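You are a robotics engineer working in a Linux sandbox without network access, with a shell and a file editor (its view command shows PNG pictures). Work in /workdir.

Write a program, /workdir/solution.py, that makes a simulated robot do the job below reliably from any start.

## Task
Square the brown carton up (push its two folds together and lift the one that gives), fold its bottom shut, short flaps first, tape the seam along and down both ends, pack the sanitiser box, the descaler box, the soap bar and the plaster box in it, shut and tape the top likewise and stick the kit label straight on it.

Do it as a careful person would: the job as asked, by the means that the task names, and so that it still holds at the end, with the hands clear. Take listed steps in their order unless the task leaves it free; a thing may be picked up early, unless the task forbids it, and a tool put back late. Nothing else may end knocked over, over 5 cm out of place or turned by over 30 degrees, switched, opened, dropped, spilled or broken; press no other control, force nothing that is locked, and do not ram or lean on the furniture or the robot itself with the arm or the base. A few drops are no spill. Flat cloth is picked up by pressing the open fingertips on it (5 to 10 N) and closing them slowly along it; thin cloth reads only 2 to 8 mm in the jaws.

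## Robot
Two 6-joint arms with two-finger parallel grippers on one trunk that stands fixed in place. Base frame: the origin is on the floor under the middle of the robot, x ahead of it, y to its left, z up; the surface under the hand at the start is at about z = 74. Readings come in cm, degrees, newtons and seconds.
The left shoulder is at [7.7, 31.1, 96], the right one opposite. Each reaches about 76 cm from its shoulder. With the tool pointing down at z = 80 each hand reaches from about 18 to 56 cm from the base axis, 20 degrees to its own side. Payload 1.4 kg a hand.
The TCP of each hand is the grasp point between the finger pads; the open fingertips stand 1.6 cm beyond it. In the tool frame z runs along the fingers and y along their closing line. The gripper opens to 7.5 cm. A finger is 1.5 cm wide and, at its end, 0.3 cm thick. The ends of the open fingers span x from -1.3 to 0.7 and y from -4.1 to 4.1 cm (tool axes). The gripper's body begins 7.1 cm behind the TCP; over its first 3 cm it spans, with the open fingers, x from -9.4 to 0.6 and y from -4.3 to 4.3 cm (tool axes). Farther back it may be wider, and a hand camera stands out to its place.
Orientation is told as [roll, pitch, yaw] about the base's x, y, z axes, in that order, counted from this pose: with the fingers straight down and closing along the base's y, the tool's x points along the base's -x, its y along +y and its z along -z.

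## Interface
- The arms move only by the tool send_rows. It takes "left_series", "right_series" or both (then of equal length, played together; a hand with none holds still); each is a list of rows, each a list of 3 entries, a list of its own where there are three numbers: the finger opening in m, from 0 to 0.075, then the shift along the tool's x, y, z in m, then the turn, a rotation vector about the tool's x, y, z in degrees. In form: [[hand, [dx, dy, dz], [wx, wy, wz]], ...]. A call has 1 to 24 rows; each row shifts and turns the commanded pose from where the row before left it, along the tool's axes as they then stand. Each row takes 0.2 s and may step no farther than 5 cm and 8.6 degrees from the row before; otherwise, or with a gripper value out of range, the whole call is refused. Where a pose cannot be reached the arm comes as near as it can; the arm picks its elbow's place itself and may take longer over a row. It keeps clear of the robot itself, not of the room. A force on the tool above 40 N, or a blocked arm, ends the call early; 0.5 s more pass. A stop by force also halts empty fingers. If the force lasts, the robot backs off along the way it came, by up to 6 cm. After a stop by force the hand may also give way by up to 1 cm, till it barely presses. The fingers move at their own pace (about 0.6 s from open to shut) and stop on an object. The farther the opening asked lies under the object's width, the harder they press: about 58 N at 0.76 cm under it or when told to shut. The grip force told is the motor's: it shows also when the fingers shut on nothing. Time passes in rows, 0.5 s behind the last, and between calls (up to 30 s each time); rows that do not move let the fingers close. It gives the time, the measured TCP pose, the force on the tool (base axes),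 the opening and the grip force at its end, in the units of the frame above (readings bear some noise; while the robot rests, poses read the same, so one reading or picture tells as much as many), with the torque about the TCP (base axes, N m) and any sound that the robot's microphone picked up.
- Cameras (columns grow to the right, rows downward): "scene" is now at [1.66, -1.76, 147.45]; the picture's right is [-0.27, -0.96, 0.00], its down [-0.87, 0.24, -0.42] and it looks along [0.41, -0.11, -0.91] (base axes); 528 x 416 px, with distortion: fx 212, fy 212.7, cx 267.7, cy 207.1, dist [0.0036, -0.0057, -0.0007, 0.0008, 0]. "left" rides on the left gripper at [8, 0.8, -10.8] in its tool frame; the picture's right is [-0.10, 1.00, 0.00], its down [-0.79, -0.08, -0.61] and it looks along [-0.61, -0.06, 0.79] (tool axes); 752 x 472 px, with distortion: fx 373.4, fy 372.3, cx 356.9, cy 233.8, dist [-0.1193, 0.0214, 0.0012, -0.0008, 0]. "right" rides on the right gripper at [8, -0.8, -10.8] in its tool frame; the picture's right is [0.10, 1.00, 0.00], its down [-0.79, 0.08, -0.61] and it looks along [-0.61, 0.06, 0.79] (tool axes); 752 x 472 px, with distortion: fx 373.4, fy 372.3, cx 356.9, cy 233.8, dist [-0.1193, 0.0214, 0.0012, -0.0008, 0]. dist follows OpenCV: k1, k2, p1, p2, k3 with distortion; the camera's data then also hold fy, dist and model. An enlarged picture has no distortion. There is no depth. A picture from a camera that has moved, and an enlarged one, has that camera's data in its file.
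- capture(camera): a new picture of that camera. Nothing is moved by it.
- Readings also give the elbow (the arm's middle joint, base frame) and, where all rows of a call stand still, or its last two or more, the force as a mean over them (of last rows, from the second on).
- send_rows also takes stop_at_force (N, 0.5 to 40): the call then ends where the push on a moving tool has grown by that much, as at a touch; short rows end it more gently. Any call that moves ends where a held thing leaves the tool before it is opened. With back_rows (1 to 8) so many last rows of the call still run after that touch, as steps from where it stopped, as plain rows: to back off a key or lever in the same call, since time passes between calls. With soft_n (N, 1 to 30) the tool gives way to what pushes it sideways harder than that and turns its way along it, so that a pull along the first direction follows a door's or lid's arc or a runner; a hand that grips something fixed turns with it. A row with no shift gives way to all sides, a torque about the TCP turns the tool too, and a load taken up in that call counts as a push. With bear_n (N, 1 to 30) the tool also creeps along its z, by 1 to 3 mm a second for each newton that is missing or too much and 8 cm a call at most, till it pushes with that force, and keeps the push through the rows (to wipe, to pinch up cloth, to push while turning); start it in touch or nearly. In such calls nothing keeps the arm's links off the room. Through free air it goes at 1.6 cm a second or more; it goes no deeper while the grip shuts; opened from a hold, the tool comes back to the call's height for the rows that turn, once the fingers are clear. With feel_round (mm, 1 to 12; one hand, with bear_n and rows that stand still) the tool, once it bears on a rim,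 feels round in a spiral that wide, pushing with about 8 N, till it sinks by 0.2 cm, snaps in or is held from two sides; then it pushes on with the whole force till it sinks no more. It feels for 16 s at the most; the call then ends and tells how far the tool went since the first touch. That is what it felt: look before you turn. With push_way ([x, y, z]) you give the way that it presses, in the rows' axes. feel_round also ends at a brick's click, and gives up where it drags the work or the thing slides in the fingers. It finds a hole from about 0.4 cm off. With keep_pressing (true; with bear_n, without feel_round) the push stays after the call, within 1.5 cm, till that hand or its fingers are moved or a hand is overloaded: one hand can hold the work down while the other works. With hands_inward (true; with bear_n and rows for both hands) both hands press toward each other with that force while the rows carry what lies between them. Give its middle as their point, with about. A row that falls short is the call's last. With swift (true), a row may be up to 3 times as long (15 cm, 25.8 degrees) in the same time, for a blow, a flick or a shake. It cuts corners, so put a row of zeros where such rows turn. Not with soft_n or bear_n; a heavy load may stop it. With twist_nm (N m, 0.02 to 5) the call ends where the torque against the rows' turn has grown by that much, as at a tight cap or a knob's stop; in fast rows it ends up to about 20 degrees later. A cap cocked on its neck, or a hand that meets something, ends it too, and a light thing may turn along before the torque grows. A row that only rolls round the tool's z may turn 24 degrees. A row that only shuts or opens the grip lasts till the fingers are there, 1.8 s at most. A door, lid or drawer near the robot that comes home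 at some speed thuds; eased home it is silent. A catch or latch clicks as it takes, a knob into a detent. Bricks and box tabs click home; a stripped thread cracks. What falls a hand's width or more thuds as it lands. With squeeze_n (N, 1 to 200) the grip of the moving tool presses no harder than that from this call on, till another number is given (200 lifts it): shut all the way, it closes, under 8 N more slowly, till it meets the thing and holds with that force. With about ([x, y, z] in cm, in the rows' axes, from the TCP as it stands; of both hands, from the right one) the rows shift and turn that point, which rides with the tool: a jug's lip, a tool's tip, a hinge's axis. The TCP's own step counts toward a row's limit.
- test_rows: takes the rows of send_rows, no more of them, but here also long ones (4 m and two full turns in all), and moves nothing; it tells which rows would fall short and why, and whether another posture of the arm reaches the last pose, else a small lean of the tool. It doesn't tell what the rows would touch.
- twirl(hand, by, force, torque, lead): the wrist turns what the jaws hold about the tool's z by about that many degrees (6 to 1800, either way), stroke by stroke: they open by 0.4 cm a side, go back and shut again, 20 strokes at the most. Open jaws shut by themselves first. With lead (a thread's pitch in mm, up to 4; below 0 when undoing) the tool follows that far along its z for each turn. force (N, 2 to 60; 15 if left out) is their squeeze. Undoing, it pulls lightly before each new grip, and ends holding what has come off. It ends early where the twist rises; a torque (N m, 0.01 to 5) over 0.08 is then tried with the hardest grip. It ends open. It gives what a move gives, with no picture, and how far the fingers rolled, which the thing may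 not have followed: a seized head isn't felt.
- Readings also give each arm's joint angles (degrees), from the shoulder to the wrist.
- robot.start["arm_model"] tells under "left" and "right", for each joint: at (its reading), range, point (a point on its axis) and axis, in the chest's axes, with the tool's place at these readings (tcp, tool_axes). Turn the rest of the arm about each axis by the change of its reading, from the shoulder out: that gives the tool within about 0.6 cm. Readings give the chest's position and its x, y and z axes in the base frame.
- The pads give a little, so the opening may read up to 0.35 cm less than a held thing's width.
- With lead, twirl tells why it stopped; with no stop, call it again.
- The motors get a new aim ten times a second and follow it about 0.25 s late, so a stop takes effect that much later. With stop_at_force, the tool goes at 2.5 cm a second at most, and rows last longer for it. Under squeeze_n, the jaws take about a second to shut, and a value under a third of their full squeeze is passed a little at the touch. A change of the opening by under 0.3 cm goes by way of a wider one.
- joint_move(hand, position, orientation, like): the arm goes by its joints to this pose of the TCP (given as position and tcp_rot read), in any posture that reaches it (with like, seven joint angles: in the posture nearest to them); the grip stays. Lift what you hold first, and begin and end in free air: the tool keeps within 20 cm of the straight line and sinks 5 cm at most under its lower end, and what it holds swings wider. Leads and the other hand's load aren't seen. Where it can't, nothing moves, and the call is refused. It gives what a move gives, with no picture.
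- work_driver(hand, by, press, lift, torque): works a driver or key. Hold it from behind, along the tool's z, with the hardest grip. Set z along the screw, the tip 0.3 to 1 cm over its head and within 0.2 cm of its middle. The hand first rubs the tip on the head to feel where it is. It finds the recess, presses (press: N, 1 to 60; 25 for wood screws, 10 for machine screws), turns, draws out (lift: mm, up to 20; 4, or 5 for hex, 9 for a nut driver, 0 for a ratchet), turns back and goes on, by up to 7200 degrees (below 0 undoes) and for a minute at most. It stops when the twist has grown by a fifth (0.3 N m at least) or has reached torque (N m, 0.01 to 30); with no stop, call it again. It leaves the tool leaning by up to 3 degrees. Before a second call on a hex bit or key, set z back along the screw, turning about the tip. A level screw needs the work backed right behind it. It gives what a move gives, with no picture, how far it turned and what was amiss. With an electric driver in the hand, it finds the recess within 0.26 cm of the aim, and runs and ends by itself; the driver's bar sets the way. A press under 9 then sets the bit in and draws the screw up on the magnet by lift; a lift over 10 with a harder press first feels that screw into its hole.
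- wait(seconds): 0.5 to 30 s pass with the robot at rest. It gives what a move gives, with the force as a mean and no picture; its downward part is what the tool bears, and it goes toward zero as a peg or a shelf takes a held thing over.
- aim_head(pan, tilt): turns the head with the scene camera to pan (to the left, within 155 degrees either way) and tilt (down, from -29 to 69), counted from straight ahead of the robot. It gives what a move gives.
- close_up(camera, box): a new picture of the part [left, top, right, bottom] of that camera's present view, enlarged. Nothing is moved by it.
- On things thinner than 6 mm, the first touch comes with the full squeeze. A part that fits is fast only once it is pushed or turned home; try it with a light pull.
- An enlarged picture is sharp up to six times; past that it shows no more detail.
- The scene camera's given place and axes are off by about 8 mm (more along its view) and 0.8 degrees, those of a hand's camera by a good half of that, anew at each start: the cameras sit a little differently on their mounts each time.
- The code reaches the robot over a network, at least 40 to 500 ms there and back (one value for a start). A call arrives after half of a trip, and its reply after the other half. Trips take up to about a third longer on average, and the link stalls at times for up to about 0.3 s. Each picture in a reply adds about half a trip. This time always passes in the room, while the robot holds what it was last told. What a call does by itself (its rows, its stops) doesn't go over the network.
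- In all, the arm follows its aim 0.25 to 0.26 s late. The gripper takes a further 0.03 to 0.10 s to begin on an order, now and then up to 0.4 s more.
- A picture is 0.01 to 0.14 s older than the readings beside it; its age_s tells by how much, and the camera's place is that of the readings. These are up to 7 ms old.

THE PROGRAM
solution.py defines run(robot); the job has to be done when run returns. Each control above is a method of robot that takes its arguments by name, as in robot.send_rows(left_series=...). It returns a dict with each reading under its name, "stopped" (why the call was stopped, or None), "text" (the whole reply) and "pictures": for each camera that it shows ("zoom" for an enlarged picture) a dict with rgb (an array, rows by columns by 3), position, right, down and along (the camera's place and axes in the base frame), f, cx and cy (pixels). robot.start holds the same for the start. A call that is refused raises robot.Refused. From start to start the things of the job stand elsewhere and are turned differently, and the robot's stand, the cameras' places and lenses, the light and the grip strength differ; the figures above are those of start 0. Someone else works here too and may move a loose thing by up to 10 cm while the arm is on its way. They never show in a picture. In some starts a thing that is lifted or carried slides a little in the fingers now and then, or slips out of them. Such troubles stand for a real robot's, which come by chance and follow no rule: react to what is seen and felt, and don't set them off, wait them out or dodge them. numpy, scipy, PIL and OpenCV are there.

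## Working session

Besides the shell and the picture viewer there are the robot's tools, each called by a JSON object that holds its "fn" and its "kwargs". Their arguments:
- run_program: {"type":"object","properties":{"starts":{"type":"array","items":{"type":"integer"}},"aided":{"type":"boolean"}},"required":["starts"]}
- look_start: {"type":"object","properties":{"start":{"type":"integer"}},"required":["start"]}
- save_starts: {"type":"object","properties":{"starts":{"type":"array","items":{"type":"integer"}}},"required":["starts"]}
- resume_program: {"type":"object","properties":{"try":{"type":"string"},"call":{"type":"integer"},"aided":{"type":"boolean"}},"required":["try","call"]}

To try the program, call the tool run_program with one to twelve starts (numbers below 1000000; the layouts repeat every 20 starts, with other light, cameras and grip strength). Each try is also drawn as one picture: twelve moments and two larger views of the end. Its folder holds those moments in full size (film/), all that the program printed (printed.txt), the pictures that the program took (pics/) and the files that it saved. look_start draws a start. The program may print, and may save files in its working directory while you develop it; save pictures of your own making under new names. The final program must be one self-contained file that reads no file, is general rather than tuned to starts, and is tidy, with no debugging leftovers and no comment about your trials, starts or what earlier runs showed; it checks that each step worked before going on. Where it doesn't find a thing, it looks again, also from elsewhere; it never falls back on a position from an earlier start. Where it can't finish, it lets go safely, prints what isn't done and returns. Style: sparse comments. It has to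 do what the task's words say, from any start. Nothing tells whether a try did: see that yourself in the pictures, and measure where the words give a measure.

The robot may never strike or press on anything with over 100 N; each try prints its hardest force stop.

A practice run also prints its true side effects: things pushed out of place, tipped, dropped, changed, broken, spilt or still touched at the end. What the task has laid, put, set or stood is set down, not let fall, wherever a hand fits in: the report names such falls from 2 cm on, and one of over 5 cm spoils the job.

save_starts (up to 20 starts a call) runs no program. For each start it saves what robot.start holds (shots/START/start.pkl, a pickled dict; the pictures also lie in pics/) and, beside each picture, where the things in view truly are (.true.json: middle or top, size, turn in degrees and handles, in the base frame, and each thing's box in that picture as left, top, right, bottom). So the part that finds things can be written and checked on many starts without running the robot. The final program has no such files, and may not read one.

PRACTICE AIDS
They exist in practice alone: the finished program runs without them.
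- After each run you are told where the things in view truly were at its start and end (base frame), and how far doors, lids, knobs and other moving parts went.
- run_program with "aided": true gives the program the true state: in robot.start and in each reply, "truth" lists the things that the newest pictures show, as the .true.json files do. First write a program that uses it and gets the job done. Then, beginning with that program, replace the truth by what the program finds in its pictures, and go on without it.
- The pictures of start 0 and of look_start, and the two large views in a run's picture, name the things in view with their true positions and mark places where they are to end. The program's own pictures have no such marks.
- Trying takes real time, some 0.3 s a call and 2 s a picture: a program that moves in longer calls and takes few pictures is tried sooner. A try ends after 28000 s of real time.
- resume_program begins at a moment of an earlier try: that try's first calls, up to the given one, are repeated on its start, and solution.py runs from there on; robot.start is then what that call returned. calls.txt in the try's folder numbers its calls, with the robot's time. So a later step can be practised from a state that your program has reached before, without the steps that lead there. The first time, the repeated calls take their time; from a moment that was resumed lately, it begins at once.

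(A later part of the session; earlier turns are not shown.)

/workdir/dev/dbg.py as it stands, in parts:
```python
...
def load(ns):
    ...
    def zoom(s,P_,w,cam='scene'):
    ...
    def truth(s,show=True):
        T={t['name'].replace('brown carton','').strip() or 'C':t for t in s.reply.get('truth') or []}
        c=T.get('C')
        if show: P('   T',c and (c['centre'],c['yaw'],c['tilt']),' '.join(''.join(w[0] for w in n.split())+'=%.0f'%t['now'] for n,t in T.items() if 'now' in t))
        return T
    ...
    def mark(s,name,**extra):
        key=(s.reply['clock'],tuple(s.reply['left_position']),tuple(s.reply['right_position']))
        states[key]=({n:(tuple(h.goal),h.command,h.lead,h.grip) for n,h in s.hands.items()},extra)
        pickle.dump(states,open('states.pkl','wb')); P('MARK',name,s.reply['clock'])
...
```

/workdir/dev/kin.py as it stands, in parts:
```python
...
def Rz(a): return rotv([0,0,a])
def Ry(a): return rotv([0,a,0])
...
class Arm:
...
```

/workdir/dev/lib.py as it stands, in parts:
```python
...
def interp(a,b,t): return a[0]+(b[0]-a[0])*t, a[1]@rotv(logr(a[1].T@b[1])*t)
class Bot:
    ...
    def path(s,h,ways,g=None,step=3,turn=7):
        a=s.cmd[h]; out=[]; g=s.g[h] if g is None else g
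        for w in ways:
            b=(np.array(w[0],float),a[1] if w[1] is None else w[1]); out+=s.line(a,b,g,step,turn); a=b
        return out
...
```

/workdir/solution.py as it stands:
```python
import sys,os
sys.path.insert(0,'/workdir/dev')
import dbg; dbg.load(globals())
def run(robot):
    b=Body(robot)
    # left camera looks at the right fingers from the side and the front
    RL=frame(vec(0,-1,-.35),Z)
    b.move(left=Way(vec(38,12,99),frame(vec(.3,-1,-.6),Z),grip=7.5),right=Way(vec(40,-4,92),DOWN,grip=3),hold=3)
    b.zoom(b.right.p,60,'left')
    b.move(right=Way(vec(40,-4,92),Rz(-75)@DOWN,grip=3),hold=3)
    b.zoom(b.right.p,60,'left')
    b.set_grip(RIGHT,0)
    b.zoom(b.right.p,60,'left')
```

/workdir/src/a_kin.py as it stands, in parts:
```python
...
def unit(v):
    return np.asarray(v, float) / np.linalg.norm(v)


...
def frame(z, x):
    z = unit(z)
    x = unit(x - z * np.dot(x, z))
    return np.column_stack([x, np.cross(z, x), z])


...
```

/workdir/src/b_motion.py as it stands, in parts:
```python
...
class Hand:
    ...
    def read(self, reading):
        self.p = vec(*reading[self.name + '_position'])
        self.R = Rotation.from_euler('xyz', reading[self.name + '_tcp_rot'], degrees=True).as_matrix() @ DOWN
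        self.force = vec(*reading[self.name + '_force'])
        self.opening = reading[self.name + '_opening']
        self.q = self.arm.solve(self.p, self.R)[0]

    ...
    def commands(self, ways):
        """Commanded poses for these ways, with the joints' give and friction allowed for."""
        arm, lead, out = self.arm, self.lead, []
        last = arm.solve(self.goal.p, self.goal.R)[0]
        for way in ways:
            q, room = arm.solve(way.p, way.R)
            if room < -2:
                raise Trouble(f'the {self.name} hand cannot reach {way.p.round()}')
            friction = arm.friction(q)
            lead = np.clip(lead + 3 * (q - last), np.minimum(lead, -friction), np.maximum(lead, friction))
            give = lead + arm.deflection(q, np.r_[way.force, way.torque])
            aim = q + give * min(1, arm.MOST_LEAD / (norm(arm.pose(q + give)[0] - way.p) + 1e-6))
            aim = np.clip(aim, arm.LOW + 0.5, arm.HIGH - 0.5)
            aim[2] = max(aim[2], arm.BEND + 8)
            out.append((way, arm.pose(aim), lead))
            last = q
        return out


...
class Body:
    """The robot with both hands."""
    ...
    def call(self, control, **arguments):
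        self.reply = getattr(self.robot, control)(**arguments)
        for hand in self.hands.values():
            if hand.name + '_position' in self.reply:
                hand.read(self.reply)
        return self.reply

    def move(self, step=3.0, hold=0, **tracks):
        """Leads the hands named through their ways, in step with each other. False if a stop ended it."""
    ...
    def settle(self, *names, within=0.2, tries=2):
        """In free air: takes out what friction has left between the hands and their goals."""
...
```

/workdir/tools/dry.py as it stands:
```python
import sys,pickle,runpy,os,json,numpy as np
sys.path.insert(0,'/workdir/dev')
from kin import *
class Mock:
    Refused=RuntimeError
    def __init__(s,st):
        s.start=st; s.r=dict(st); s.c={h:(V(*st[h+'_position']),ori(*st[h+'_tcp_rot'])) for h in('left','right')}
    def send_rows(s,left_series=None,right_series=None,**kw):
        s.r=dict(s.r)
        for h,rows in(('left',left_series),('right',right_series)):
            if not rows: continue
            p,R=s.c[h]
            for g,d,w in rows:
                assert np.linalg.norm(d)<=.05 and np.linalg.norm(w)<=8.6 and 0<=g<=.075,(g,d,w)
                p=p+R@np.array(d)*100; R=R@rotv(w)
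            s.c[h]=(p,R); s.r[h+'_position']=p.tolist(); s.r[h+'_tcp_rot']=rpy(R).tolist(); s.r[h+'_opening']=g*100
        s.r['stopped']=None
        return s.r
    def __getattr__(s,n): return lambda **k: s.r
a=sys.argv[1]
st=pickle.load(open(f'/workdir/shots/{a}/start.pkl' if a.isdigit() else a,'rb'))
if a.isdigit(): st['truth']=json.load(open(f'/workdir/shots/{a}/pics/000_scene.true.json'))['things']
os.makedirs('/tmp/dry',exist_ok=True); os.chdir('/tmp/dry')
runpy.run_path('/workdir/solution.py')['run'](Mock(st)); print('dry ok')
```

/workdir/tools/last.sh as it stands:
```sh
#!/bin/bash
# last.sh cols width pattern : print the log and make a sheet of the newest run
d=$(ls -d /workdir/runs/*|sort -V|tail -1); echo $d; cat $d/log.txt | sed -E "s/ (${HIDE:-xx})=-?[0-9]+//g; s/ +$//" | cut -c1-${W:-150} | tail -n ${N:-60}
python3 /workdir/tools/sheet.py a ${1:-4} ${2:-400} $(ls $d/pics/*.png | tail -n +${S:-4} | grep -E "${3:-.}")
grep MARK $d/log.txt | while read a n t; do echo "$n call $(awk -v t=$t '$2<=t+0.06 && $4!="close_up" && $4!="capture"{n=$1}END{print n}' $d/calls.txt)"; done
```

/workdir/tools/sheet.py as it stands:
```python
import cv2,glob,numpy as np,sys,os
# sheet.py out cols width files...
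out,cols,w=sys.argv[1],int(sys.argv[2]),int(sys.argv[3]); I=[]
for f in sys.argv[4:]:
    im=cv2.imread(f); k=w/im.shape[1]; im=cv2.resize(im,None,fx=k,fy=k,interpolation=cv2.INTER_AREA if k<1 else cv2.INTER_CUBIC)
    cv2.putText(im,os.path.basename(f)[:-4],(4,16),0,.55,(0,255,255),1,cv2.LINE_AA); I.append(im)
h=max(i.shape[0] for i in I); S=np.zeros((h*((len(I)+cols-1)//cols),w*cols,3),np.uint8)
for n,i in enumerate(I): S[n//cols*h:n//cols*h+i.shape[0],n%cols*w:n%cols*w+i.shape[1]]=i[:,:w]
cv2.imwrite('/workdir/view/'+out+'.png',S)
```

```bash
cd /workdir; sed -i 's/Way(vec(38,12,99),frame(vec(.3,-1,-.6),Z),grip=7.5)/Way(vec(38,6,92),frame(vec(.1,-.64,-.77),Y),grip=7.5)/; s/vec(40,-4,92)/vec(40,-12,90)/g' solution.py; python3 tools/dry.py 2 2>&1 | tail -3
```

```text
dry ok
```

{"fn": "run_program", "kwargs": {"starts": [2], "aided": true}}

```text
start 2: the program ran to its end; ended at 11 s after 9 calls; force stops 0; side effects: none; picture: runs/038_start2/film.png
truly, at the start (base frame, cm): brown carton middle [46.9, -7.4, 74.2], turned -81.0 degrees; sanitiser box middle [36.3, 16.4, 76.6], turned 75.0 degrees; brown carton inside top [42.5, -8.2, 81.3], turned -81.0 degrees; descaler box middle [38.9, 28.1, 76.3], turned 80.0 degrees; soap bar middle [44.5, 14.5, 76.1], turned 75.0 degrees; plaster box middle [47.1, 26.3, 76.2], turned 80.0 degrees; kit label middle [57.5, 16.2, 81.5], turned -77.0 degrees; brown carton left bottom flap middle [38.2, -5.8, 74.8], turned to 0.0 degrees (shut 90.0, open 0.0); brown carton front bottom flap middle [38.4, -8.9, 74.2], turned to 0.0 degrees (shut 90.0, open 0.0); brown carton left wall middle [46.4, -4.5, 74.8], turned to 2.0 degrees (shut 90.0, open 0.0); brown carton back bottom flap middle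 [40.7, -22.7, 75.1], turned to 0.0 degrees (shut 90.0, open 0.0); brown carton back wall middle [49.2, -21.2, 75.1], turned to 178.0 degrees (shut 90.0, open 0.0); brown carton left top flap middle [54.5, -3.1, 74.8], turned to 0.0 degrees (shut 90.0, open 0.0); stores board middle [41.7, 21.3, 74.4], turned 77.0 degrees; brown carton front top flap middle [55.4, -6.0, 74.2], turned to 0.0 degrees (shut 90.0, open 0.0); brown carton back top flap middle [57.7, -19.8, 75.1], turned to 0.0 degrees (shut 90.0, open 0.0)
truly, at the end (base frame, cm): brown carton middle [46.9, -7.4, 74.2], turned -81.0 degrees; sanitiser box middle [36.3, 16.4, 76.6], turned 75.0 degrees; brown carton inside top [42.5, -8.2, 81.3], turned -81.0 degrees; descaler box middle [38.9, 28.1, 76.3], turned 80.0 degrees; soap bar middle [44.5, 14.5, 76.1], turned 75.0 degrees; plaster box middle [47.1, 26.3, 76.2], turned 80.0 degrees; kit label middle [57.5, 16.2, 81.5], turned -77.0 degrees; brown carton front bottom flap middle [38.4, -8.9, 74.2], turned to 0.0 degrees (shut 90.0, open 0.0); brown carton left bottom flap middle [38.2, -5.8, 74.8], turned to 0.0 degrees (shut 90.0, open 0.0); brown carton left wall middle [46.4, -4.5, 74.8], turned to 2.0 degrees (shut 90.0, open 0.0); brown carton back bottom flap middle [40.7, -22.7, 75.1], turned to 0.0 degrees (shut 90.0, open 0.0); brown carton back wall middle [49.2, -21.2, 75.1], turned to 178.0 degrees (shut 90.0, open 0.0); brown carton left top flap middle [54.5, -3.1, 74.8], turned to 0.0 degrees (shut 90.0, open 0.0); brown carton front top flap middle [55.4, -6.0, 74.2], turned to 0.0 degrees (shut 90.0, open 0.0); stores board middle [41.7, 21.3, 74.4], turned 77.0 degrees; brown carton back top flap middle [57.7, -19.8, 75.1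], turned to 0.0 degrees (shut 90.0, open 0.0)
truly, parts that move: brown carton left bottom flap turns from 90 (shut) to 0 (open) degrees: 0 at the start, 0 to 0 on the way, 0 at the end; brown carton front bottom flap turns from 90 (shut) to 0 (open) degrees: 0 at the start, 0 to 0 on the way, 0 at the end; brown carton left wall turns from 90 (shut) to 0 (open) degrees: 2 at the start, 2 to 2 on the way, 2 at the end; brown carton back bottom flap turns from 90 (shut) to 0 (open) degrees: 0 at the start, 0 to 0 on the way, 0 at the end; brown carton back wall turns from 90 (shut) to 0 (open) degrees: 178 at the start, 178 to 178 on the way, 178 at the end; brown carton left top flap turns from 90 (shut) to 0 (open) degrees: 0 at the start, 0 to 0 on the way, 0 at the end; brown carton front top flap turns from 90 (shut) to 0 (open) degrees: 0 at the start, 0 to 0 on the way, 0 at the end; brown carton back top flap turns from 90 (shut) to 0 (open) degrees: 0 at the start, 0 to 0 on the way, 0 at the end
```

```bash
cd /workdir; tools/last.sh 3 460 zoom
```

```text
/workdir/runs/038_start2
L 4.7 [38.  6. 92.] err [-0.1  0.  -0.3] [ 0.  0. -0.] F [-0. -0.  0.] o 7.49
R 4.7 [ 40. -12.  90.] err [ 0.  -0.1  0. ] [ 0. -0.  0.] F [-3. -0.  0.] o 2.96
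R 8.8 [ 40. -12.  90.] err [-0.1 -0.  -0.3] [-0.  0. -0.] F [1. 2. 0.] o 2.96
R 10.5 [ 40. -12.  90.] err [-0.1 -0.  -0.3] [-0.  0. -0.] F [ 1.  2. -1.] o 0.0
```

View /workdir/view/a.png

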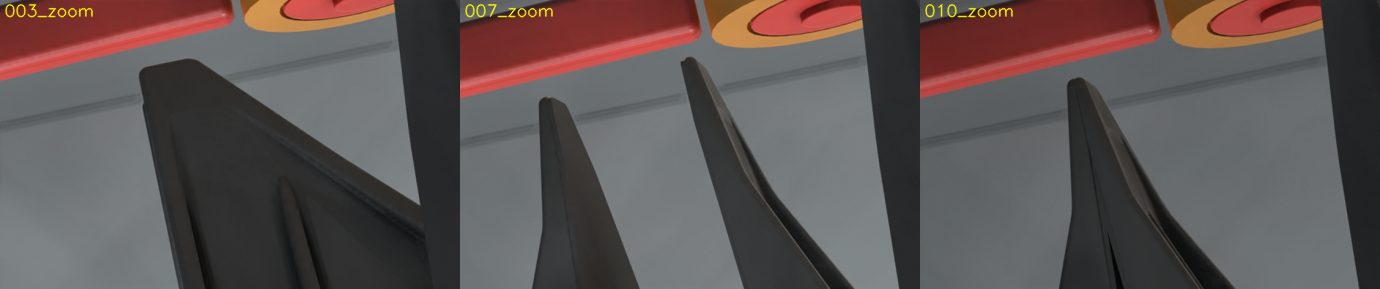

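```bash
cd /workdir
cat > solution.py <<'E'
import sys,os
sys.path.insert(0,'/workdir/dev')
import dbg; dbg.load(globals())
def run(robot):
    global VERBOSE
    VERBOSE=False
    Arm.MOST_LEAD=10.5
    b=Body(robot)
    def fr():
        c=b.truth()['C']; S=Rz(c['yaw'])@X; A=Rz(90)@S; O=vec(*c['centre'][:2],74)-10*S
        return S,A,(lambda s,a,z=0: O+s*S+a*A+z*Z)
    S,A,at=fr()
    Zm=lambda: b.zoom(at(15,0,7),75)
    RL=lambda l: frame(S*sin(l)-Z*cos(l),S)
    RR=lambda l: frame(-S*sin(l)-Z*cos(l),-S)
    o=.55*X
    a0=-3
    L=lambda s,z,F=ZERO,l=16: tip(at(s,a0,z),RL(l),F,0,o)
    R=lambda s,z,F=ZERO,l=25: tip(at(s,a0,z),RR(l),F,0,o)
    b.move(left=[L(-6,18),L(-1.5,3)],right=[R(36,18),R(35.5,3)],hold=2)
    b.settle(LEFT,RIGHT)
    VERBOSE=True
    b.move(left=L(-1.5,.2,-1.5*Z),right=R(35.5,.3,-1.5*Z),step=1)
    b.move(left=L(0,.3,-Z+2*S),right=R(34,.6,-2*S),step=.5); b.truth(); Zm()
    for f,z in (8,.7),(12,2),(16,3.5),(20,4),(25,5),(25,8),(25,11):
        u=unit(34*S+z*Z)
        b.move(left=L(0,.3,f*u-2*Z),right=R(np.sqrt(34**2-z*z),z,-f*u),step=.7,hold=3); b.truth()
    Zm()
    b.move(left=L(0,.3,3*S),right=R(34,1,-3*S),step=.7,hold=3); b.truth()
E
python3 tools/dry.py 2 2>&1 | tail -3
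```

```text
  File "/workdir/src/b_motion.py", line 39, in commands
    raise Trouble(f'the {self.name} hand cannot reach {way.p.round()}')
<run_path>.Trouble: the left hand cannot reach [41.  9. 93.]
```

{"fn": "run_program", "kwargs": {"starts": [2], "aided": true}}

```text
start 2: the program crashed; ended at 0 s after 0 calls; force stops 0; side effects: none; picture: runs/039_start2/film.png
truly, at the start (base frame, cm): brown carton middle [46.9, -7.4, 74.2], turned -81.0 degrees; sanitiser box middle [36.3, 16.4, 76.6], turned 75.0 degrees; brown carton inside top [42.5, -8.2, 81.3], turned -81.0 degrees; descaler box middle [38.9, 28.1, 76.3], turned 80.0 degrees; soap bar middle [44.5, 14.5, 76.1], turned 75.0 degrees; plaster box middle [47.1, 26.3, 76.2], turned 80.0 degrees; kit label middle [57.5, 16.2, 81.5], turned -77.0 degrees; brown carton left bottom flap middle [38.2, -5.8, 74.8], turned to 0.0 degrees (shut 90.0, open 0.0); brown carton front bottom flap middle [38.4, -8.9, 74.2], turned to 0.0 degrees (shut 90.0, open 0.0); brown carton left wall middle [46.4, -4.5, 74.8], turned to 2.0 degrees (shut 90.0, open 0.0); brown carton back bottom flap middle [40.7, -22.7, 75.1], turned to 0.0 degrees (shut 90.0, open 0.0); brown carton back wall middle [49.2, -21.2, 75.1], turned to 178.0 degrees (shut 90.0, open 0.0); brown carton left top flap middle [54.5, -3.1, 74.8], turned to 0.0 degrees (shut 90.0, open 0.0); stores board middle [41.7, 21.3, 74.4], turned 77.0 degrees; brown carton front top flap middle [55.4, -6.0, 74.2], turned to 0.0 degrees (shut 90.0, open 0.0); brown carton back top flap middle [57.7, -19.8, 75.1], turned to 0.0 degrees (shut 90.0, open 0.0)
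truly, at the end (base frame, cm): brown carton middle [46.9, -7.4, 74.2], turned -81.0 degrees; sanitiser box middle [36.3, 16.4, 76.6], turned 75.0 degrees; brown carton inside top [42.5, -8.2, 81.3], turned -81.0 degrees; descaler box middle [38.9, 28.1, 76.3], turned 80.0 degrees; soap bar middle [44.5, 14.5, 76.1], turned 75.0 degrees; plaster box middle [47.1, 26.3, 76.2], turned 80.0 degrees; kit label middle [57.5, 16.2, 81.5], turned -77.0 degrees; brown carton left bottom flap middle [38.2, -5.8, 74.8], turned to 0.0 degrees (shut 90.0, open 0.0); brown carton front bottom flap middle [38.4, -8.9, 74.2], turned to 0.0 degrees (shut 90.0, open 0.0); brown carton left wall middle [46.4, -4.5, 74.8], turned to 2.0 degrees (shut 90.0, open 0.0); brown carton back bottom flap middle [40.7, -22.7, 75.1], turned to 0.0 degrees (shut 90.0, open 0.0); brown carton back wall middle [49.2, -21.2, 75.1], turned to 178.0 degrees (shut 90.0, open 0.0); brown carton left top flap middle [54.5, -3.1, 74.8], turned to 0.0 degrees (shut 90.0, open 0.0); stores board middle [41.7, 21.3, 74.4], turned 77.0 degrees; brown carton front top flap middle [55.4, -6.0, 74.2], turned to 0.0 degrees (shut 90.0, open 0.0); brown carton back top flap middle [57.7, -19.8, 75.1], turned to 0.0 degrees (shut 90.0, open 0.0)
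truly, parts that move: brown carton left bottom flap turns from 90 (shut) to 0 (open) degrees: 0 at the start, 0 to 0 on the way, 0 at the end; brown carton front bottom flap turns from 90 (shut) to 0 (open) degrees: 0 at the start, 0 to 0 on the way, 0 at the end; brown carton left wall turns from 90 (shut) to 0 (open) degrees: 2 at the start, 2 to 2 on the way, 2 at the end; brown carton back bottom flap turns from 90 (shut) to 0 (open) degrees: 0 at the start, 0 to 0 on the way, 0 at the end; brown carton back wall turns from 90 (shut) to 0 (open) degrees: 178 at the start, 178 to 178 on the way, 178 at the end; brown carton left top flap turns from 90 (shut) to 0 (open) degrees: 0 at the start, 0 to 0 on the way, 0 at the end; brown carton front top flap turns from 90 (shut) to 0 (open) degrees: 0 at the start, 0 to 0 on the way, 0 at the end; brown carton back top flap turns from 90 (shut) to 0 (open) degrees: 0 at the start, 0 to 0 on the way, 0 at the end
Traceback (most recent call last):
  File "solution.py", line 20, in run
    b.move(left=[L(-6,18),L(-1.5,3)],right=[R(36,18),R(35.5,3)],hold=2)
    ~~~~~~^^^^^^^^^^^^^^^^^^^^^^^^^^^^^^^^^^^^^^^^^^^^^^^^^^^^^^^^^^^^^
  File "/workdir/src/b_motion.py", line 87, in move
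    return self.play({name: self.hands[name].commands(ways + ways[-1:] * hold) for name, ways in dense.items()},
                            ~~~~~~~~~~~~~~~~~~~~~~~~~^^^^^^^^^^^^^^^^^^^^^^^^^
  File "/workdir/src/b_motion.py", line 39, in commands
    raise Trouble(f'the {self.name} hand cannot reach {way.p.round()}')
<run_path>.Trouble: the left hand cannot reach [41.  9. 93.]
```

```bash
cd /workdir; HIDE='ltf|ftf|btf|rtf|bw|lbf|fbf|bbf|rbf' tools/last.sh 3 460 zoom
```

```text
/workdir/runs/039_start2
   T ([46.9, -7.4, 74.2], -81.0, 0) lw=2Traceback (most recent call last):
  File "/workdir/tools/sheet.py", line 7, in <module>
    h=max(i.shape[0] for i in I); S=np.zeros((h*((len(I)+cols-1)//cols),w*cols,3),np.uint8)
ValueError: max() iterable argument is empty
```

```bash
cd /workdir; sed -i 's/RL=lambda l: frame(S\*sin(l)-Z\*cos(l),S)/RL=lambda l: frame(S*sin(l)-Z*cos(l),-A)/; s/L=lambda s,z,F=ZERO,l=16: tip(at(s,a0,z),RL(l),F,0,o)/L=lambda s,z,F=ZERO,l=28: tip(at(s,a0,z),RL(l),F,0)/; s/a0=-3/a0=-4/' solution.py; python3 tools/dry.py 2 2>&1 | tail -1
```

```text
dry ok
```

{"fn": "run_program", "kwargs": {"starts": [2], "aided": true}}

```text
start 2: the program ran to its end; ended at 29 s after 15 calls; force stops 0; side effects: kit gun was pushed out of place; kit gun is still touched; picture: runs/040_start2/film.png
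truly, at the start (base frame, cm): brown carton middle [46.9, -7.4, 74.2], turned -81.0 degrees; sanitiser box middle [36.3, 16.4, 76.6], turned 75.0 degrees; brown carton inside top [42.5, -8.2, 81.3], turned -81.0 degrees; descaler box middle [38.9, 28.1, 76.3], turned 80.0 degrees; soap bar middle [44.5, 14.5, 76.1], turned 75.0 degrees; plaster box middle [47.1, 26.3, 76.2], turned 80.0 degrees; kit label middle [57.5, 16.2, 81.5], turned -77.0 degrees; brown carton left bottom flap middle [38.2, -5.8, 74.8], turned to 0.0 degrees (shut 90.0, open 0.0); brown carton front bottom flap middle [38.4, -8.9, 74.2], turned to 0.0 degrees (shut 90.0, open 0.0); brown carton left wall middle [46.4, -4.5, 74.8], turned to 2.0 degrees (shut 90.0, open 0.0); brown carton back bottom flap middle [40.7, -22.7, 75.1], turned to 0.0 degrees (shut 90.0, open 0.0); brown carton back wall middle [49.2, -21.2, 75.1], turned to 178.0 degrees (shut 90.0, open 0.0); brown carton left top flap middle [54.5, -3.1, 74.8], turned to 0.0 degrees (shut 90.0, open 0.0); stores board middle [41.7, 21.3, 74.4], turned 77.0 degrees; brown carton front top flap middle [55.4, -6.0, 74.2], turned to 0.0 degrees (shut 90.0, open 0.0); brown carton back top flap middle [57.7, -19.8, 75.1], turned to 0.0 degrees (shut 90.0, open 0.0)
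truly, at the end (base frame, cm): brown carton middle [47.6, -6.6, 74.2], turned -83.0 degrees; sanitiser box middle [36.3, 16.4, 76.6], turned 75.0 degrees; brown carton inside top [43.2, -7.1, 81.3], turned -83.0 degrees; descaler box middle [38.9, 28.1, 76.3], turned 80.0 degrees; soap bar middle [44.5, 14.5, 76.1], turned 75.0 degrees; plaster box middle [47.1, 26.3, 76.2], turned 80.0 degrees; kit label middle [57.5, 16.2, 81.5], turned -77.0 degrees; brown carton left bottom flap middle [39.1, -4.6, 74.8], turned to 0.0 degrees (shut 90.0, open 0.0); brown carton left wall middle [47.3, -3.6, 74.8], turned to 2.0 degrees (shut 90.0, open 0.0); brown carton front bottom flap middle [39.1, -7.6, 74.2], turned to 0.0 degrees (shut 90.0, open 0.0); red tape gun middle [48.1, -39.4, 76.9], turned 6.0 degrees; brown carton back wall middle [49.3, -20.5, 75.1], turned to 178.0 degrees (shut 90.0, open 0.0); brown carton back bottom flap middle [40.7, -21.5, 75.1], turned to 0.0 degrees (shut 90.0, open 0.0); brown carton left top flap middle [55.5, -2.6, 74.8], turned to 0.0 degrees (shut 90.0, open 0.0); brown carton front top flap middle [56.2, -5.6, 74.2], turned to 0.0 degrees (shut 90.0, open 0.0); brown carton back top flap middle [57.8, -19.5, 75.1], turned to 0.0 degrees (shut 90.0, open 0.0)
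truly, parts that move: brown carton left bottom flap turns from 90 (shut) to 0 (open) degrees: 0 at the start, 0 to 0 on the way, 0 at the end; brown carton front bottom flap turns from 90 (shut) to 0 (open) degrees: 0 at the start, 0 to 0 on the way, 0 at the end; brown carton left wall turns from 90 (shut) to 0 (open) degrees: 2 at the start, 2 to 2 on the way, 2 at the end; brown carton back bottom flap turns from 90 (shut) to 0 (open) degrees: 0 at the start, 0 to 0 on the way, 0 at the end; brown carton back wall turns from 90 (shut) to 0 (open) degrees: 178 at the start, 178 to 178 on the way, 178 at the end; brown carton left top flap turns from 90 (shut) to 0 (open) degrees: 0 at the start, 0 to 0 on the way, 0 at the end; brown carton front top flap turns from 90 (shut) to 0 (open) degrees: 0 at the start, 0 to 0 on the way, 0 at the end; brown carton back top flap turns from 90 (shut) to 0 (open) degrees: 0 at the start, 0 to 0 on the way, 0 at the end
```

```bash
cd /workdir; HIDE='ltf|ftf|btf|rtf|bw|lbf|fbf|bbf|rbf' tools/last.sh 3 460 zoom
```

```text
/workdir/runs/040_start2
   T ([46.9, -7.4, 74.2], -81.0, 0) lw=2
L 8.5 [41.   4.  75.4] err [-0.5  0.3  0.1] [1. 1. 0.] F [-2.  3.  7.] o 0.0
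R 8.5 [ 47.1 -34.3  75.3] err [-0.3  0.1  3.4] [ 1.  1. -0.] F [-9. -1. 22.] o 0.0
L 10.1 [41.3  2.5 75.5] err [-0.1 -0.1  0.1] [1. 0. 0.] F [-4.  3.  2.] o 0.0
R 10.1 [ 46.9 -32.8  75.6] err [ 1.3 -0.1  3. ] [ 0. -3. -1.] F [-2. -2. 11.] o 0.0
   T ([46.9, -7.5, 74.2], -80.0, 0) lw=2
L 12.4 [41.3  2.5 75.5] err [ 0.8 -2.7  1.2] [-5. -3. -1.] F [-1.  0.  1.] o 0.0
R 12.4 [ 46.9 -32.8  75.7] err [1.2 1.7 3.3] [ 3. -3.  0.] F [ 1. -5. 10.] o 0.0
   T ([47.2, -10.0, 74.2], -78.0, 0) lw=2
L 14.2 [41.3  2.5 75.5] err [ 1.  -4.7  2.3] [-9. -4. -2.] F [-2. -0.  0.] o 0.0
R 14.2 [ 46.9 -32.7  77. ] err [0.2 3.9 3. ] [ 8. -0.  1.] F [ 4. -5.  7.] o 0.0
   T ([47.3, -8.8, 74.2], -79.0, 0) lw=2
L 16.0 [41.3  2.5 75.5] err [ 1.4 -6.4  3.5] [-13.  -6.  -4.] F [-1.  0. -1.] o 0.0
R 16.0 [ 46.8 -32.6  78.5] err [-2.2  6.3  2.8] [12.  7.  2.] F [ 1. -2.  2.] o 0.0
   T ([47.6, -6.6, 74.2], -83.0, 0) lw=2
L 18.0 [41.3  2.5 75.5] err [ 1.8 -7.8  4.8] [-16.  -7.  -5.] F [-0.  0. -0.] o 0.0
R 18.0 [ 46.8 -32.6  79. ] err [-3.1  7.9  3.2] [15. 10.  2.] F [-0. -0.  0.] o 0.0
   T ([47.6, -6.6, 74.2], -83.0, 0) lw=2
L 20.0 [41.3  2.5 75.5] err [ 1.8 -7.8  4.8] [-17.  -7.  -5.] F [ 0. -1.  0.] o 0.0
R 20.0 [ 46.8 -32.4  80. ] err [-3.6  8.8  2.8] [17. 12.  2.] F [ 1. -0.  0.] o 0.0
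   T ([47.6, -6.6, 74.2], -83.0, 0) lw=2
L 22.2 [41.3  2.5 75.5] err [ 1.9 -7.8  4.9] [-17.  -7.  -5.] F [ 1. -0. -1.] o 0.0
R 22.2 [ 46.7 -31.9  83. ] err [-3.9  9.1  1.8] [17. 13.  2.] F [ 2. -0. -3.] o 0.0
   T ([47.6, -6.6, 74.2], -83.0, 0) lw=2
L 24.4 [41.3  2.5 75.5] err [ 1.9 -7.7  5. ] [-17.  -7.  -5.] F [ 1.  0. -1.] o 0.0
R 24.4 [ 46.6 -31.   86. ] err [-3.8  8.7  1.2] [16. 13.  2.] F [ 0. -1. -2.] o 0.0
   T ([47.6, -6.6, 74.2], -83.0, 0) lw=2
L 29.0 [41.3  2.5 75.5] err [ 1.  -2.2  1.3] [-3. -2. -0.] F [-0.  0.  0.] o 0.0
R 29.0 [ 46.9 -32.8  76. ] err [-0.5  2.6  3.5] [6. 2. 1.] F [-2.  6. 11.] o 0.0
   T ([47.6, -6.6, 74.2], -83.0, 0) lw=2
```

```bash
cd /workdir; python3 - <<'E'
s=open('solution.py').read()
s=s.replace("RR=lambda l: frame(-S*sin(l)-Z*cos(l),-S)","RR=lambda l: frame(-S*sin(l)-Z*cos(l),-A)").replace("tip(at(s,a0,z),RR(l),F,0,o)","tip(at(s,a0,z),RR(l),F,0)").replace("l=25","l=22")
s=s.replace("R(35.5,.3,-1.5*Z)","R(35.5,.2,-1.5*Z)").replace("b.move(left=L(0,.3,-Z+2*S),right=R(34,.6,-2*S),step=.5); b.truth(); Zm()","b.move(right=R(35.5,.75),hold=2); b.settle(RIGHT,within=.1)\n    b.move(left=L(-.2,.2,-2*Z+2*S),right=R(34.2,.75,-2*S),step=.5); b.truth(); Zm()").replace("L(0,.3,f*u-2*Z)","L(-.2,.2,f*u-4*Z)")
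open('solution.py','w').write(s)
E
python3 tools/dry.py 2 2>&1 | tail -1
```

```text
<run_path>.Trouble: the right hand cannot reach [ 47. -34.  93.]
```

{"fn": "run_program", "kwargs": {"starts": [2], "aided": true}}

```text
start 2: the program crashed; ended at 0 s after 0 calls; force stops 0; side effects: none; picture: runs/041_start2/film.png
truly, at the start (base frame, cm): brown carton middle [46.9, -7.4, 74.2], turned -81.0 degrees; sanitiser box middle [36.3, 16.4, 76.6], turned 75.0 degrees; brown carton inside top [42.5, -8.2, 81.3], turned -81.0 degrees; descaler box middle [38.9, 28.1, 76.3], turned 80.0 degrees; soap bar middle [44.5, 14.5, 76.1], turned 75.0 degrees; plaster box middle [47.1, 26.3, 76.2], turned 80.0 degrees; kit label middle [57.5, 16.2, 81.5], turned -77.0 degrees; brown carton left bottom flap middle [38.2, -5.8, 74.8], turned to 0.0 degrees (shut 90.0, open 0.0); brown carton front bottom flap middle [38.4, -8.9, 74.2], turned to 0.0 degrees (shut 90.0, open 0.0); brown carton left wall middle [46.4, -4.5, 74.8], turned to 2.0 degrees (shut 90.0, open 0.0); brown carton back bottom flap middle [40.7, -22.7, 75.1], turned to 0.0 degrees (shut 90.0, open 0.0); brown carton back wall middle [49.2, -21.2, 75.1], turned to 178.0 degrees (shut 90.0, open 0.0); brown carton left top flap middle [54.5, -3.1, 74.8], turned to 0.0 degrees (shut 90.0, open 0.0); stores board middle [41.7, 21.3, 74.4], turned 77.0 degrees; brown carton front top flap middle [55.4, -6.0, 74.2], turned to 0.0 degrees (shut 90.0, open 0.0); brown carton back top flap middle [57.7, -19.8, 75.1], turned to 0.0 degrees (shut 90.0, open 0.0)
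truly, at the end (base frame, cm): brown carton middle [46.9, -7.4, 74.2], turned -81.0 degrees; sanitiser box middle [36.3, 16.4, 76.6], turned 75.0 degrees; brown carton inside top [42.5, -8.2, 81.3], turned -81.0 degrees; descaler box middle [38.9, 28.1, 76.3], turned 80.0 degrees; soap bar middle [44.5, 14.5, 76.1], turned 75.0 degrees; plaster box middle [47.1, 26.3, 76.2], turned 80.0 degrees; kit label middle [57.5, 16.2, 81.5], turned -77.0 degrees; brown carton left bottom flap middle [38.2, -5.8, 74.8], turned to 0.0 degrees (shut 90.0, open 0.0); brown carton front bottom flap middle [38.4, -8.9, 74.2], turned to 0.0 degrees (shut 90.0, open 0.0); brown carton left wall middle [46.4, -4.5, 74.8], turned to 2.0 degrees (shut 90.0, open 0.0); brown carton back bottom flap middle [40.7, -22.7, 75.1], turned to 0.0 degrees (shut 90.0, open 0.0); brown carton back wall middle [49.2, -21.2, 75.1], turned to 178.0 degrees (shut 90.0, open 0.0); brown carton left top flap middle [54.5, -3.1, 74.8], turned to 0.0 degrees (shut 90.0, open 0.0); stores board middle [41.7, 21.3, 74.4], turned 77.0 degrees; brown carton front top flap middle [55.4, -6.0, 74.2], turned to 0.0 degrees (shut 90.0, open 0.0); brown carton back top flap middle [57.7, -19.8, 75.1], turned to 0.0 degrees (shut 90.0, open 0.0)
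truly, parts that move: brown carton left bottom flap turns from 90 (shut) to 0 (open) degrees: 0 at the start, 0 to 0 on the way, 0 at the end; brown carton front bottom flap turns from 90 (shut) to 0 (open) degrees: 0 at the start, 0 to 0 on the way, 0 at the end; brown carton left wall turns from 90 (shut) to 0 (open) degrees: 2 at the start, 2 to 2 on the way, 2 at the end; brown carton back bottom flap turns from 90 (shut) to 0 (open) degrees: 0 at the start, 0 to 0 on the way, 0 at the end; brown carton back wall turns from 90 (shut) to 0 (open) degrees: 178 at the start, 178 to 178 on the way, 178 at the end; brown carton left top flap turns from 90 (shut) to 0 (open) degrees: 0 at the start, 0 to 0 on the way, 0 at the end; brown carton front top flap turns from 90 (shut) to 0 (open) degrees: 0 at the start, 0 to 0 on the way, 0 at the end; brown carton back top flap turns from 90 (shut) to 0 (open) degrees: 0 at the start, 0 to 0 on the way, 0 at the end
Traceback (most recent call last):
  File "solution.py", line 20, in run
    b.move(left=[L(-6,18),L(-1.5,3)],right=[R(36,18),R(35.5,3)],hold=2)
    ~~~~~~^^^^^^^^^^^^^^^^^^^^^^^^^^^^^^^^^^^^^^^^^^^^^^^^^^^^^^^^^^^^^
  File "/workdir/src/b_motion.py", line 87, in move
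    return self.play({name: self.hands[name].commands(ways + ways[-1:] * hold) for name, ways in dense.items()},
                            ~~~~~~~~~~~~~~~~~~~~~~~~~^^^^^^^^^^^^^^^^^^^^^^^^^
  File "/workdir/src/b_motion.py", line 39, in commands
    raise Trouble(f'the {self.name} hand cannot reach {way.p.round()}')
<run_path>.Trouble: the right hand cannot reach [ 47. -34.  93.]
```

```bash
cd /workdir; HIDE='ltf|ftf|btf|rtf|bw|lbf|fbf|bbf|rbf' tools/last.sh 3 460 zoom
```

```text
/workdir/runs/041_start2
   T ([46.9, -7.4, 74.2], -81.0, 0) lw=2Traceback (most recent call last):
  File "/workdir/tools/sheet.py", line 7, in <module>
    h=max(i.shape[0] for i in I); S=np.zeros((h*((len(I)+cols-1)//cols),w*cols,3),np.uint8)
ValueError: max() iterable argument is empty
```

```bash
cd /workdir; sed -i 's/            if room < -2:/            if room < (-2 if way is ways[-1] else -20):/' src/b_motion.py; sed -i 's/right=\[R(36,18),R(35.5,3)\]/right=[R(33,12),R(35.5,3)]/' solution.py; python3 tools/dry.py 2 2>&1 | tail -1
```

```text
dry ok
```

{"fn": "run_program", "kwargs": {"starts": [2], "aided": true}}

```text
start 2: the program ran to its end; ended at 31 s after 18 calls; force stops 0; side effects: kit carton is still touched; kit carton right is still touched; picture: runs/042_start2/film.png
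truly, at the start (base frame, cm): brown carton middle [46.9, -7.4, 74.2], turned -81.0 degrees; sanitiser box middle [36.3, 16.4, 76.6], turned 75.0 degrees; brown carton inside top [42.5, -8.2, 81.3], turned -81.0 degrees; descaler box middle [38.9, 28.1, 76.3], turned 80.0 degrees; soap bar middle [44.5, 14.5, 76.1], turned 75.0 degrees; plaster box middle [47.1, 26.3, 76.2], turned 80.0 degrees; kit label middle [57.5, 16.2, 81.5], turned -77.0 degrees; brown carton left bottom flap middle [38.2, -5.8, 74.8], turned to 0.0 degrees (shut 90.0, open 0.0); brown carton front bottom flap middle [38.4, -8.9, 74.2], turned to 0.0 degrees (shut 90.0, open 0.0); brown carton left wall middle [46.4, -4.5, 74.8], turned to 2.0 degrees (shut 90.0, open 0.0); brown carton back bottom flap middle [40.7, -22.7, 75.1], turned to 0.0 degrees (shut 90.0, open 0.0); brown carton back wall middle [49.2, -21.2, 75.1], turned to 178.0 degrees (shut 90.0, open 0.0); brown carton left top flap middle [54.5, -3.1, 74.8], turned to 0.0 degrees (shut 90.0, open 0.0); stores board middle [41.7, 21.3, 74.4], turned 77.0 degrees; brown carton front top flap middle [55.4, -6.0, 74.2], turned to 0.0 degrees (shut 90.0, open 0.0); brown carton back top flap middle [57.7, -19.8, 75.1], turned to 0.0 degrees (shut 90.0, open 0.0)
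truly, at the end (base frame, cm): brown carton middle [47.1, -6.8, 74.3], turned -81.0 degrees; sanitiser box middle [36.3, 16.4, 76.6], turned 75.0 degrees; brown carton inside top [42.7, -7.5, 81.4], turned -81.0 degrees; descaler box middle [38.9, 28.1, 76.3], turned 80.0 degrees; soap bar middle [44.5, 14.5, 76.1], turned 75.0 degrees; plaster box middle [47.1, 26.3, 76.2], turned 80.0 degrees; kit label middle [57.5, 16.2, 81.5], turned -77.0 degrees; brown carton right bottom flap middle [41.7, -24.9, 74.7], turned to -0.0 degrees (shut 90.0, open 0.0); brown carton left bottom flap middle [38.5, -5.2, 74.9], turned to 0.0 degrees (shut 90.0, open 0.0); brown carton left wall middle [46.6, -3.8, 74.9], turned to 2.0 degrees (shut 90.0, open 0.0); brown carton back bottom flap middle [40.9, -22.0, 75.3], turned to 0.0 degrees (shut 90.0, open 0.0); brown carton back wall middle [49.4, -20.6, 75.3], turned to 178.0 degrees (shut 90.0, open 0.0); brown carton front bottom flap middle [38.6, -8.2, 74.3], turned to 0.0 degrees (shut 90.0, open 0.0); red tape gun middle [47.4, -44.4, 76.9], turned 8.0 degrees; brown carton left top flap middle [54.8, -2.5, 74.9], turned to 0.0 degrees (shut 90.0, open 0.0); brown carton front top flap middle [55.6, -5.4, 74.3], turned to -0.0 degrees (shut 90.0, open 0.0)
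truly, parts that move: brown carton left bottom flap turns from 90 (shut) to 0 (open) degrees: 0 at the start, 0 to 0 on the way, 0 at the end; brown carton front bottom flap turns from 90 (shut) to 0 (open) degrees: 0 at the start, 0 to 0 on the way, 0 at the end; brown carton left wall turns from 90 (shut) to 0 (open) degrees: 2 at the start, 2 to 2 on the way, 2 at the end; brown carton back bottom flap turns from 90 (shut) to 0 (open) degrees: 0 at the start, 0 to 0 on the way, 0 at the end; brown carton back wall turns from 90 (shut) to 0 (open) degrees: 178 at the start, 178 to 178 on the way, 178 at the end; brown carton left top flap turns from 90 (shut) to 0 (open) degrees: 0 at the start, 0 to 0 on the way, 0 at the end; brown carton front top flap turns from 90 (shut) to 0 (open) degrees: 0 at the start, 0 to 0 on the way, -0 at the end; brown carton back top flap turns from 90 (shut) to 0 (open) degrees: 0 at the start, 0 to 0 on the way, 0 at the end
```

```bash
cd /workdir; HIDE='ltf|ftf|btf|rtf|bw|lbf|fbf|bbf|rbf' tools/last.sh 3 460 zoom
```

```text
/workdir/runs/042_start2
   T ([46.9, -7.4, 74.2], -81.0, 0) lw=2
L 7.5 [41.   4.  75.4] err [-0.7  0.3  0.1] [1. 1. 0.] F [-3.  3.  7.] o 0.0
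R 7.5 [ 47.  -33.7  75.5] err [-0.2 -0.  -0.1] [-0.  0.  0.] F [-1. -1.  4.] o 0.0
R 8.7 [ 47.  -33.7  76. ] err [-0.7  0.1 -0.4] [0. 2. 0.] F [-1.  0.  0.] o 0.0
R 9.6 [ 47.  -33.7  76. ] err [-0.7  0.1 -0.3] [0. 1. 0.] F [-0. -0.  0.] o 0.0
R 10.6 [ 47.  -33.7  76. ] err [-0.3  0.1 -0.3] [0. 1. 0.] F [ 0. -1. -2.] o 0.0
L 11.8 [41.3  2.7 75.4] err [-0.3  0.7  0.2] [1. 1. 0.] F [-2.  5.  4.] o 0.0
R 11.8 [ 46.8 -32.4  76. ] err [-0.5  0.8 -0.3] [ 2.  1. -0.] F [ 4. -2. -1.] o 0.0
   T ([47.0, -6.7, 74.2], -81.0, 0) lw=2
L 14.1 [41.3  2.7 75.4] err [-0.3  0.5  0.2] [1. 1. 0.] F [-3. 12.  8.] o 0.0
R 14.1 [ 46.8 -32.2  76. ] err [-0.5  0.9 -0.2] [ 2.  1. -0.] F [ 3. -7. -0.] o 0.0
   T ([47.0, -6.6, 74.2], -81.0, 0) lw=2
L 15.9 [41.3  2.7 75.4] err [-0.3  0.4  0.3] [1. 1. 0.] F [-4. 16.  9.] o 0.0
R 15.9 [ 46.8 -32.2  77.3] err [-0.5  1.1 -0.2] [ 2.  2. -0.] F [  2. -10.  -1.] o 0.0
   T ([47.0, -6.6, 74.5], -81.0, 2) lw=2
L 17.9 [41.3  2.7 75.4] err [-0.3  0.3  0.3] [1. 1. 0.] F [-4. 19.  6.] o 0.0
R 17.9 [ 46.8 -32.1  78.8] err [-0.4  1.2  0.1] [ 2.  1. -0.] F [  4. -13.   1.] o 0.0
   T ([47.1, -6.5, 75.1], -81.0, 5) lw=2
L 19.7 [41.3  2.7 75.4] err [-0.2  0.2  0.4] [1. 1. 0.] F [-6. 22.  6.] o 0.0
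R 19.7 [ 46.7 -32.   79.3] err [-0.4  1.3 -0.1] [ 2.  2. -0.] F [  4. -16.  -0.] o 0.0
   T ([47.1, -6.5, 75.2], -81.0, 6) lw=2
L 21.7 [41.3  2.7 75.4] err [-0.2  0.2  0.4] [1. 1. 0.] F [-5. 21.  5.] o 0.0
R 21.7 [ 46.7 -31.9  80.3] err [-0.4  1.3 -0.3] [ 2.  2. -0.] F [  3. -17.   1.] o 0.0
   T ([47.1, -6.5, 75.4], -81.0, 7) lw=2
L 23.9 [41.3  2.7 75.4] err [-0.2  0.2  0.4] [1. 1. 0.] F [-4. 20.  2.] o 0.0
R 23.9 [ 46.6 -31.3  83.3] err [-0.3  1.3 -0.4] [ 2.  1. -0.] F [  4. -18.   2.] o 0.0
   T ([47.1, -6.3, 76.3], -81.0, 12) lw=2
L 26.2 [41.3  2.7 75.4] err [-0.2  0.2  0.4] [1. 1. 0.] F [-4. 20.  3.] o 0.0
R 26.2 [ 46.5 -30.4  86.3] err [-0.3  1.2 -0.4] [ 2.  1. -0.] F [  4. -19.   4.] o 0.0
   T ([47.0, -6.1, 77.2], -81.0, 17) lw=2
L 30.8 [41.3  2.5 75.5] err [-0.3  0.5  0.1] [1. 1. 1.] F [-2.  5.  2.] o 0.0
R 30.8 [ 46.8 -32.2  76.3] err [-0.2  0.5 -0.3] [1. 0. 0.] F [ 1. -2.  0.] o 0.0
   T ([47.1, -6.8, 74.3], -81.0, 1) lw=2
```

```bash
cd /workdir; cat > solution.py <<'E'
import sys,os
sys.path.insert(0,'/workdir/dev')
import dbg; dbg.load(globals())
def run(robot):
    global VERBOSE
    VERBOSE=False
    b=Body(robot)
    def fr():
        c=b.truth()['C']; S=Rz(c['yaw'])@X; A=Rz(90)@S; O=vec(*c['centre'][:2],74)-10*S
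        return S,A,(lambda s,a,z=0: O+s*S+a*A+z*Z)
    S,A,at=fr()
    Zm=lambda: b.zoom(at(15,0,7),75)
    RL=Rz(-45)@Ry(-30)@DOWN
    RR=lambda l: frame(A*sin(l)-Z*cos(l),-S)
    d=unit(at(17,1)-at(22,-12))
    H=lambda f: tip(at(17,1,1.2),RL,-11*Z-f*d)
    b.move(left=[tip(at(-5,0,18),RL,g=0),tip(at(17,1,4),RL)],right=[tip(at(24,-8,18),Rz(-45)@Ry(-15)@DOWN,g=0),tip(at(22,-13.7,3),RR(0),g=0)],hold=2)
    b.settle(LEFT,RIGHT)
    b.move(left=tip(at(17,1,1),RL),right=tip(at(22,-13.7,0),RR(0),(0,0,-1)),step=1)
    b.move(left=[H(0),H(4)],step=.7)
    b.move(right=[tip(at(22,-12.3),RR(0),-Z),tip(at(22,-12.2),RR(0),3*d-Z)],step=.5)
    b.move(right=[tip(at(22,-11.9,0),RR(38),5*d)],step=1); b.truth()
    fs=lambda a: np.interp(a,[0,35,65,80],[5,3,2,2])
    ft=lambda a: np.interp(a,[0,13,80],[0,4,12])
    for AS in (6,13,20,30),(40,50),(60,):
        b.move(right=[tip(at(22,-5-6.8*cos(a),.3+6.8*sin(a)),RR(38),fs(a)*(d*cos(a)-Z*sin(a))+ft(a)*(d*sin(a)+Z*cos(a))) for a in AS],step=.7)
        b.truth()
    b.move(right=tip(at(22,-11,5),RR(38)),step=2)
    b.move(left=[tip(at(17,1,1),RL),tip(at(10,0,8),RL)],right=tip(at(25,-14,8),RR(25)),step=2)
    S,A,at=fr()
    b.mark('cracked')
    dl=Rz(-20)@A
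    RP=frame(dl*sin(50)-Z*cos(50),Rz(90)@dl)
    Rr=lambda l: frame(-S*sin(l)-Z*cos(l),-A)
    a0=-4
    P2=lambda th,r=14: at(20+r*cos(th),a0,.35+r*sin(th))
    b.move(left=[tip(at(12,-14,8),RP),tip(at(17,-13.5,2.2),RP)],right=[tip(at(35.5,-8,9),Rr(10)),tip(at(35.5,a0,4),Rr(20))]); b.settle(LEFT,RIGHT)
    b.move(left=[tip(at(17.3,-10.2,1),RP),tip(at(17.3,-10.2,.3),RP,-2*Z)],right=tip(at(35.5,a0,.1),Rr(20)),step=1); Zm()
    VERBOSE=True
    Pn=lambda F: tip(at(17.3,-10.2,.3),RP,-12*Z+F)
    b.move(left=Pn(ZERO),step=1); b.truth()
    e=unit(at(17.3,-9)-at(34,a0))
    b.move(left=Pn(-3*e),right=tip(at(34,a0,.1),Rr(20),5*e),step=.5); b.truth()
    for th in (10,25,45,65,85,100,115,128,138):
        t=e*sin(th)+Z*cos(th); r=e*cos(th)-Z*sin(th)
        F=np.interp(th,[0,45,90],[5,4,1])*r+np.interp(th,[0,25,135],[1,3,5])*t
        p=P2(th)+.4*S*np.interp(th,[0,60],[0,1])-Z*np.interp(th,[0,15,90],[.5,1,1.5]) if th<95 else P2(th,12.5)+.6*(S*sin(th)-Z*cos(th))
        b.move(right=tip(p,Rr(np.interp(th,[0,60,100],[20,10,20])),F),step=.8); b.truth()
        if th in(25,85,138): Zm()
    b.move(right=[tip(P2(th,12.5),Rr(18)) for th in (125,110,90,75)],step=1); b.truth()
    b.move(left=[tip(at(17.3,-10.2,.6),RP),tip(at(16,-15,4),RP)],step=1)
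    b.call('wait',seconds=1); b.truth(); b.mark('square'); Zm()
E
python3 tools/dry.py 2 2>&1 | tail -1
```

```text
dry ok
```

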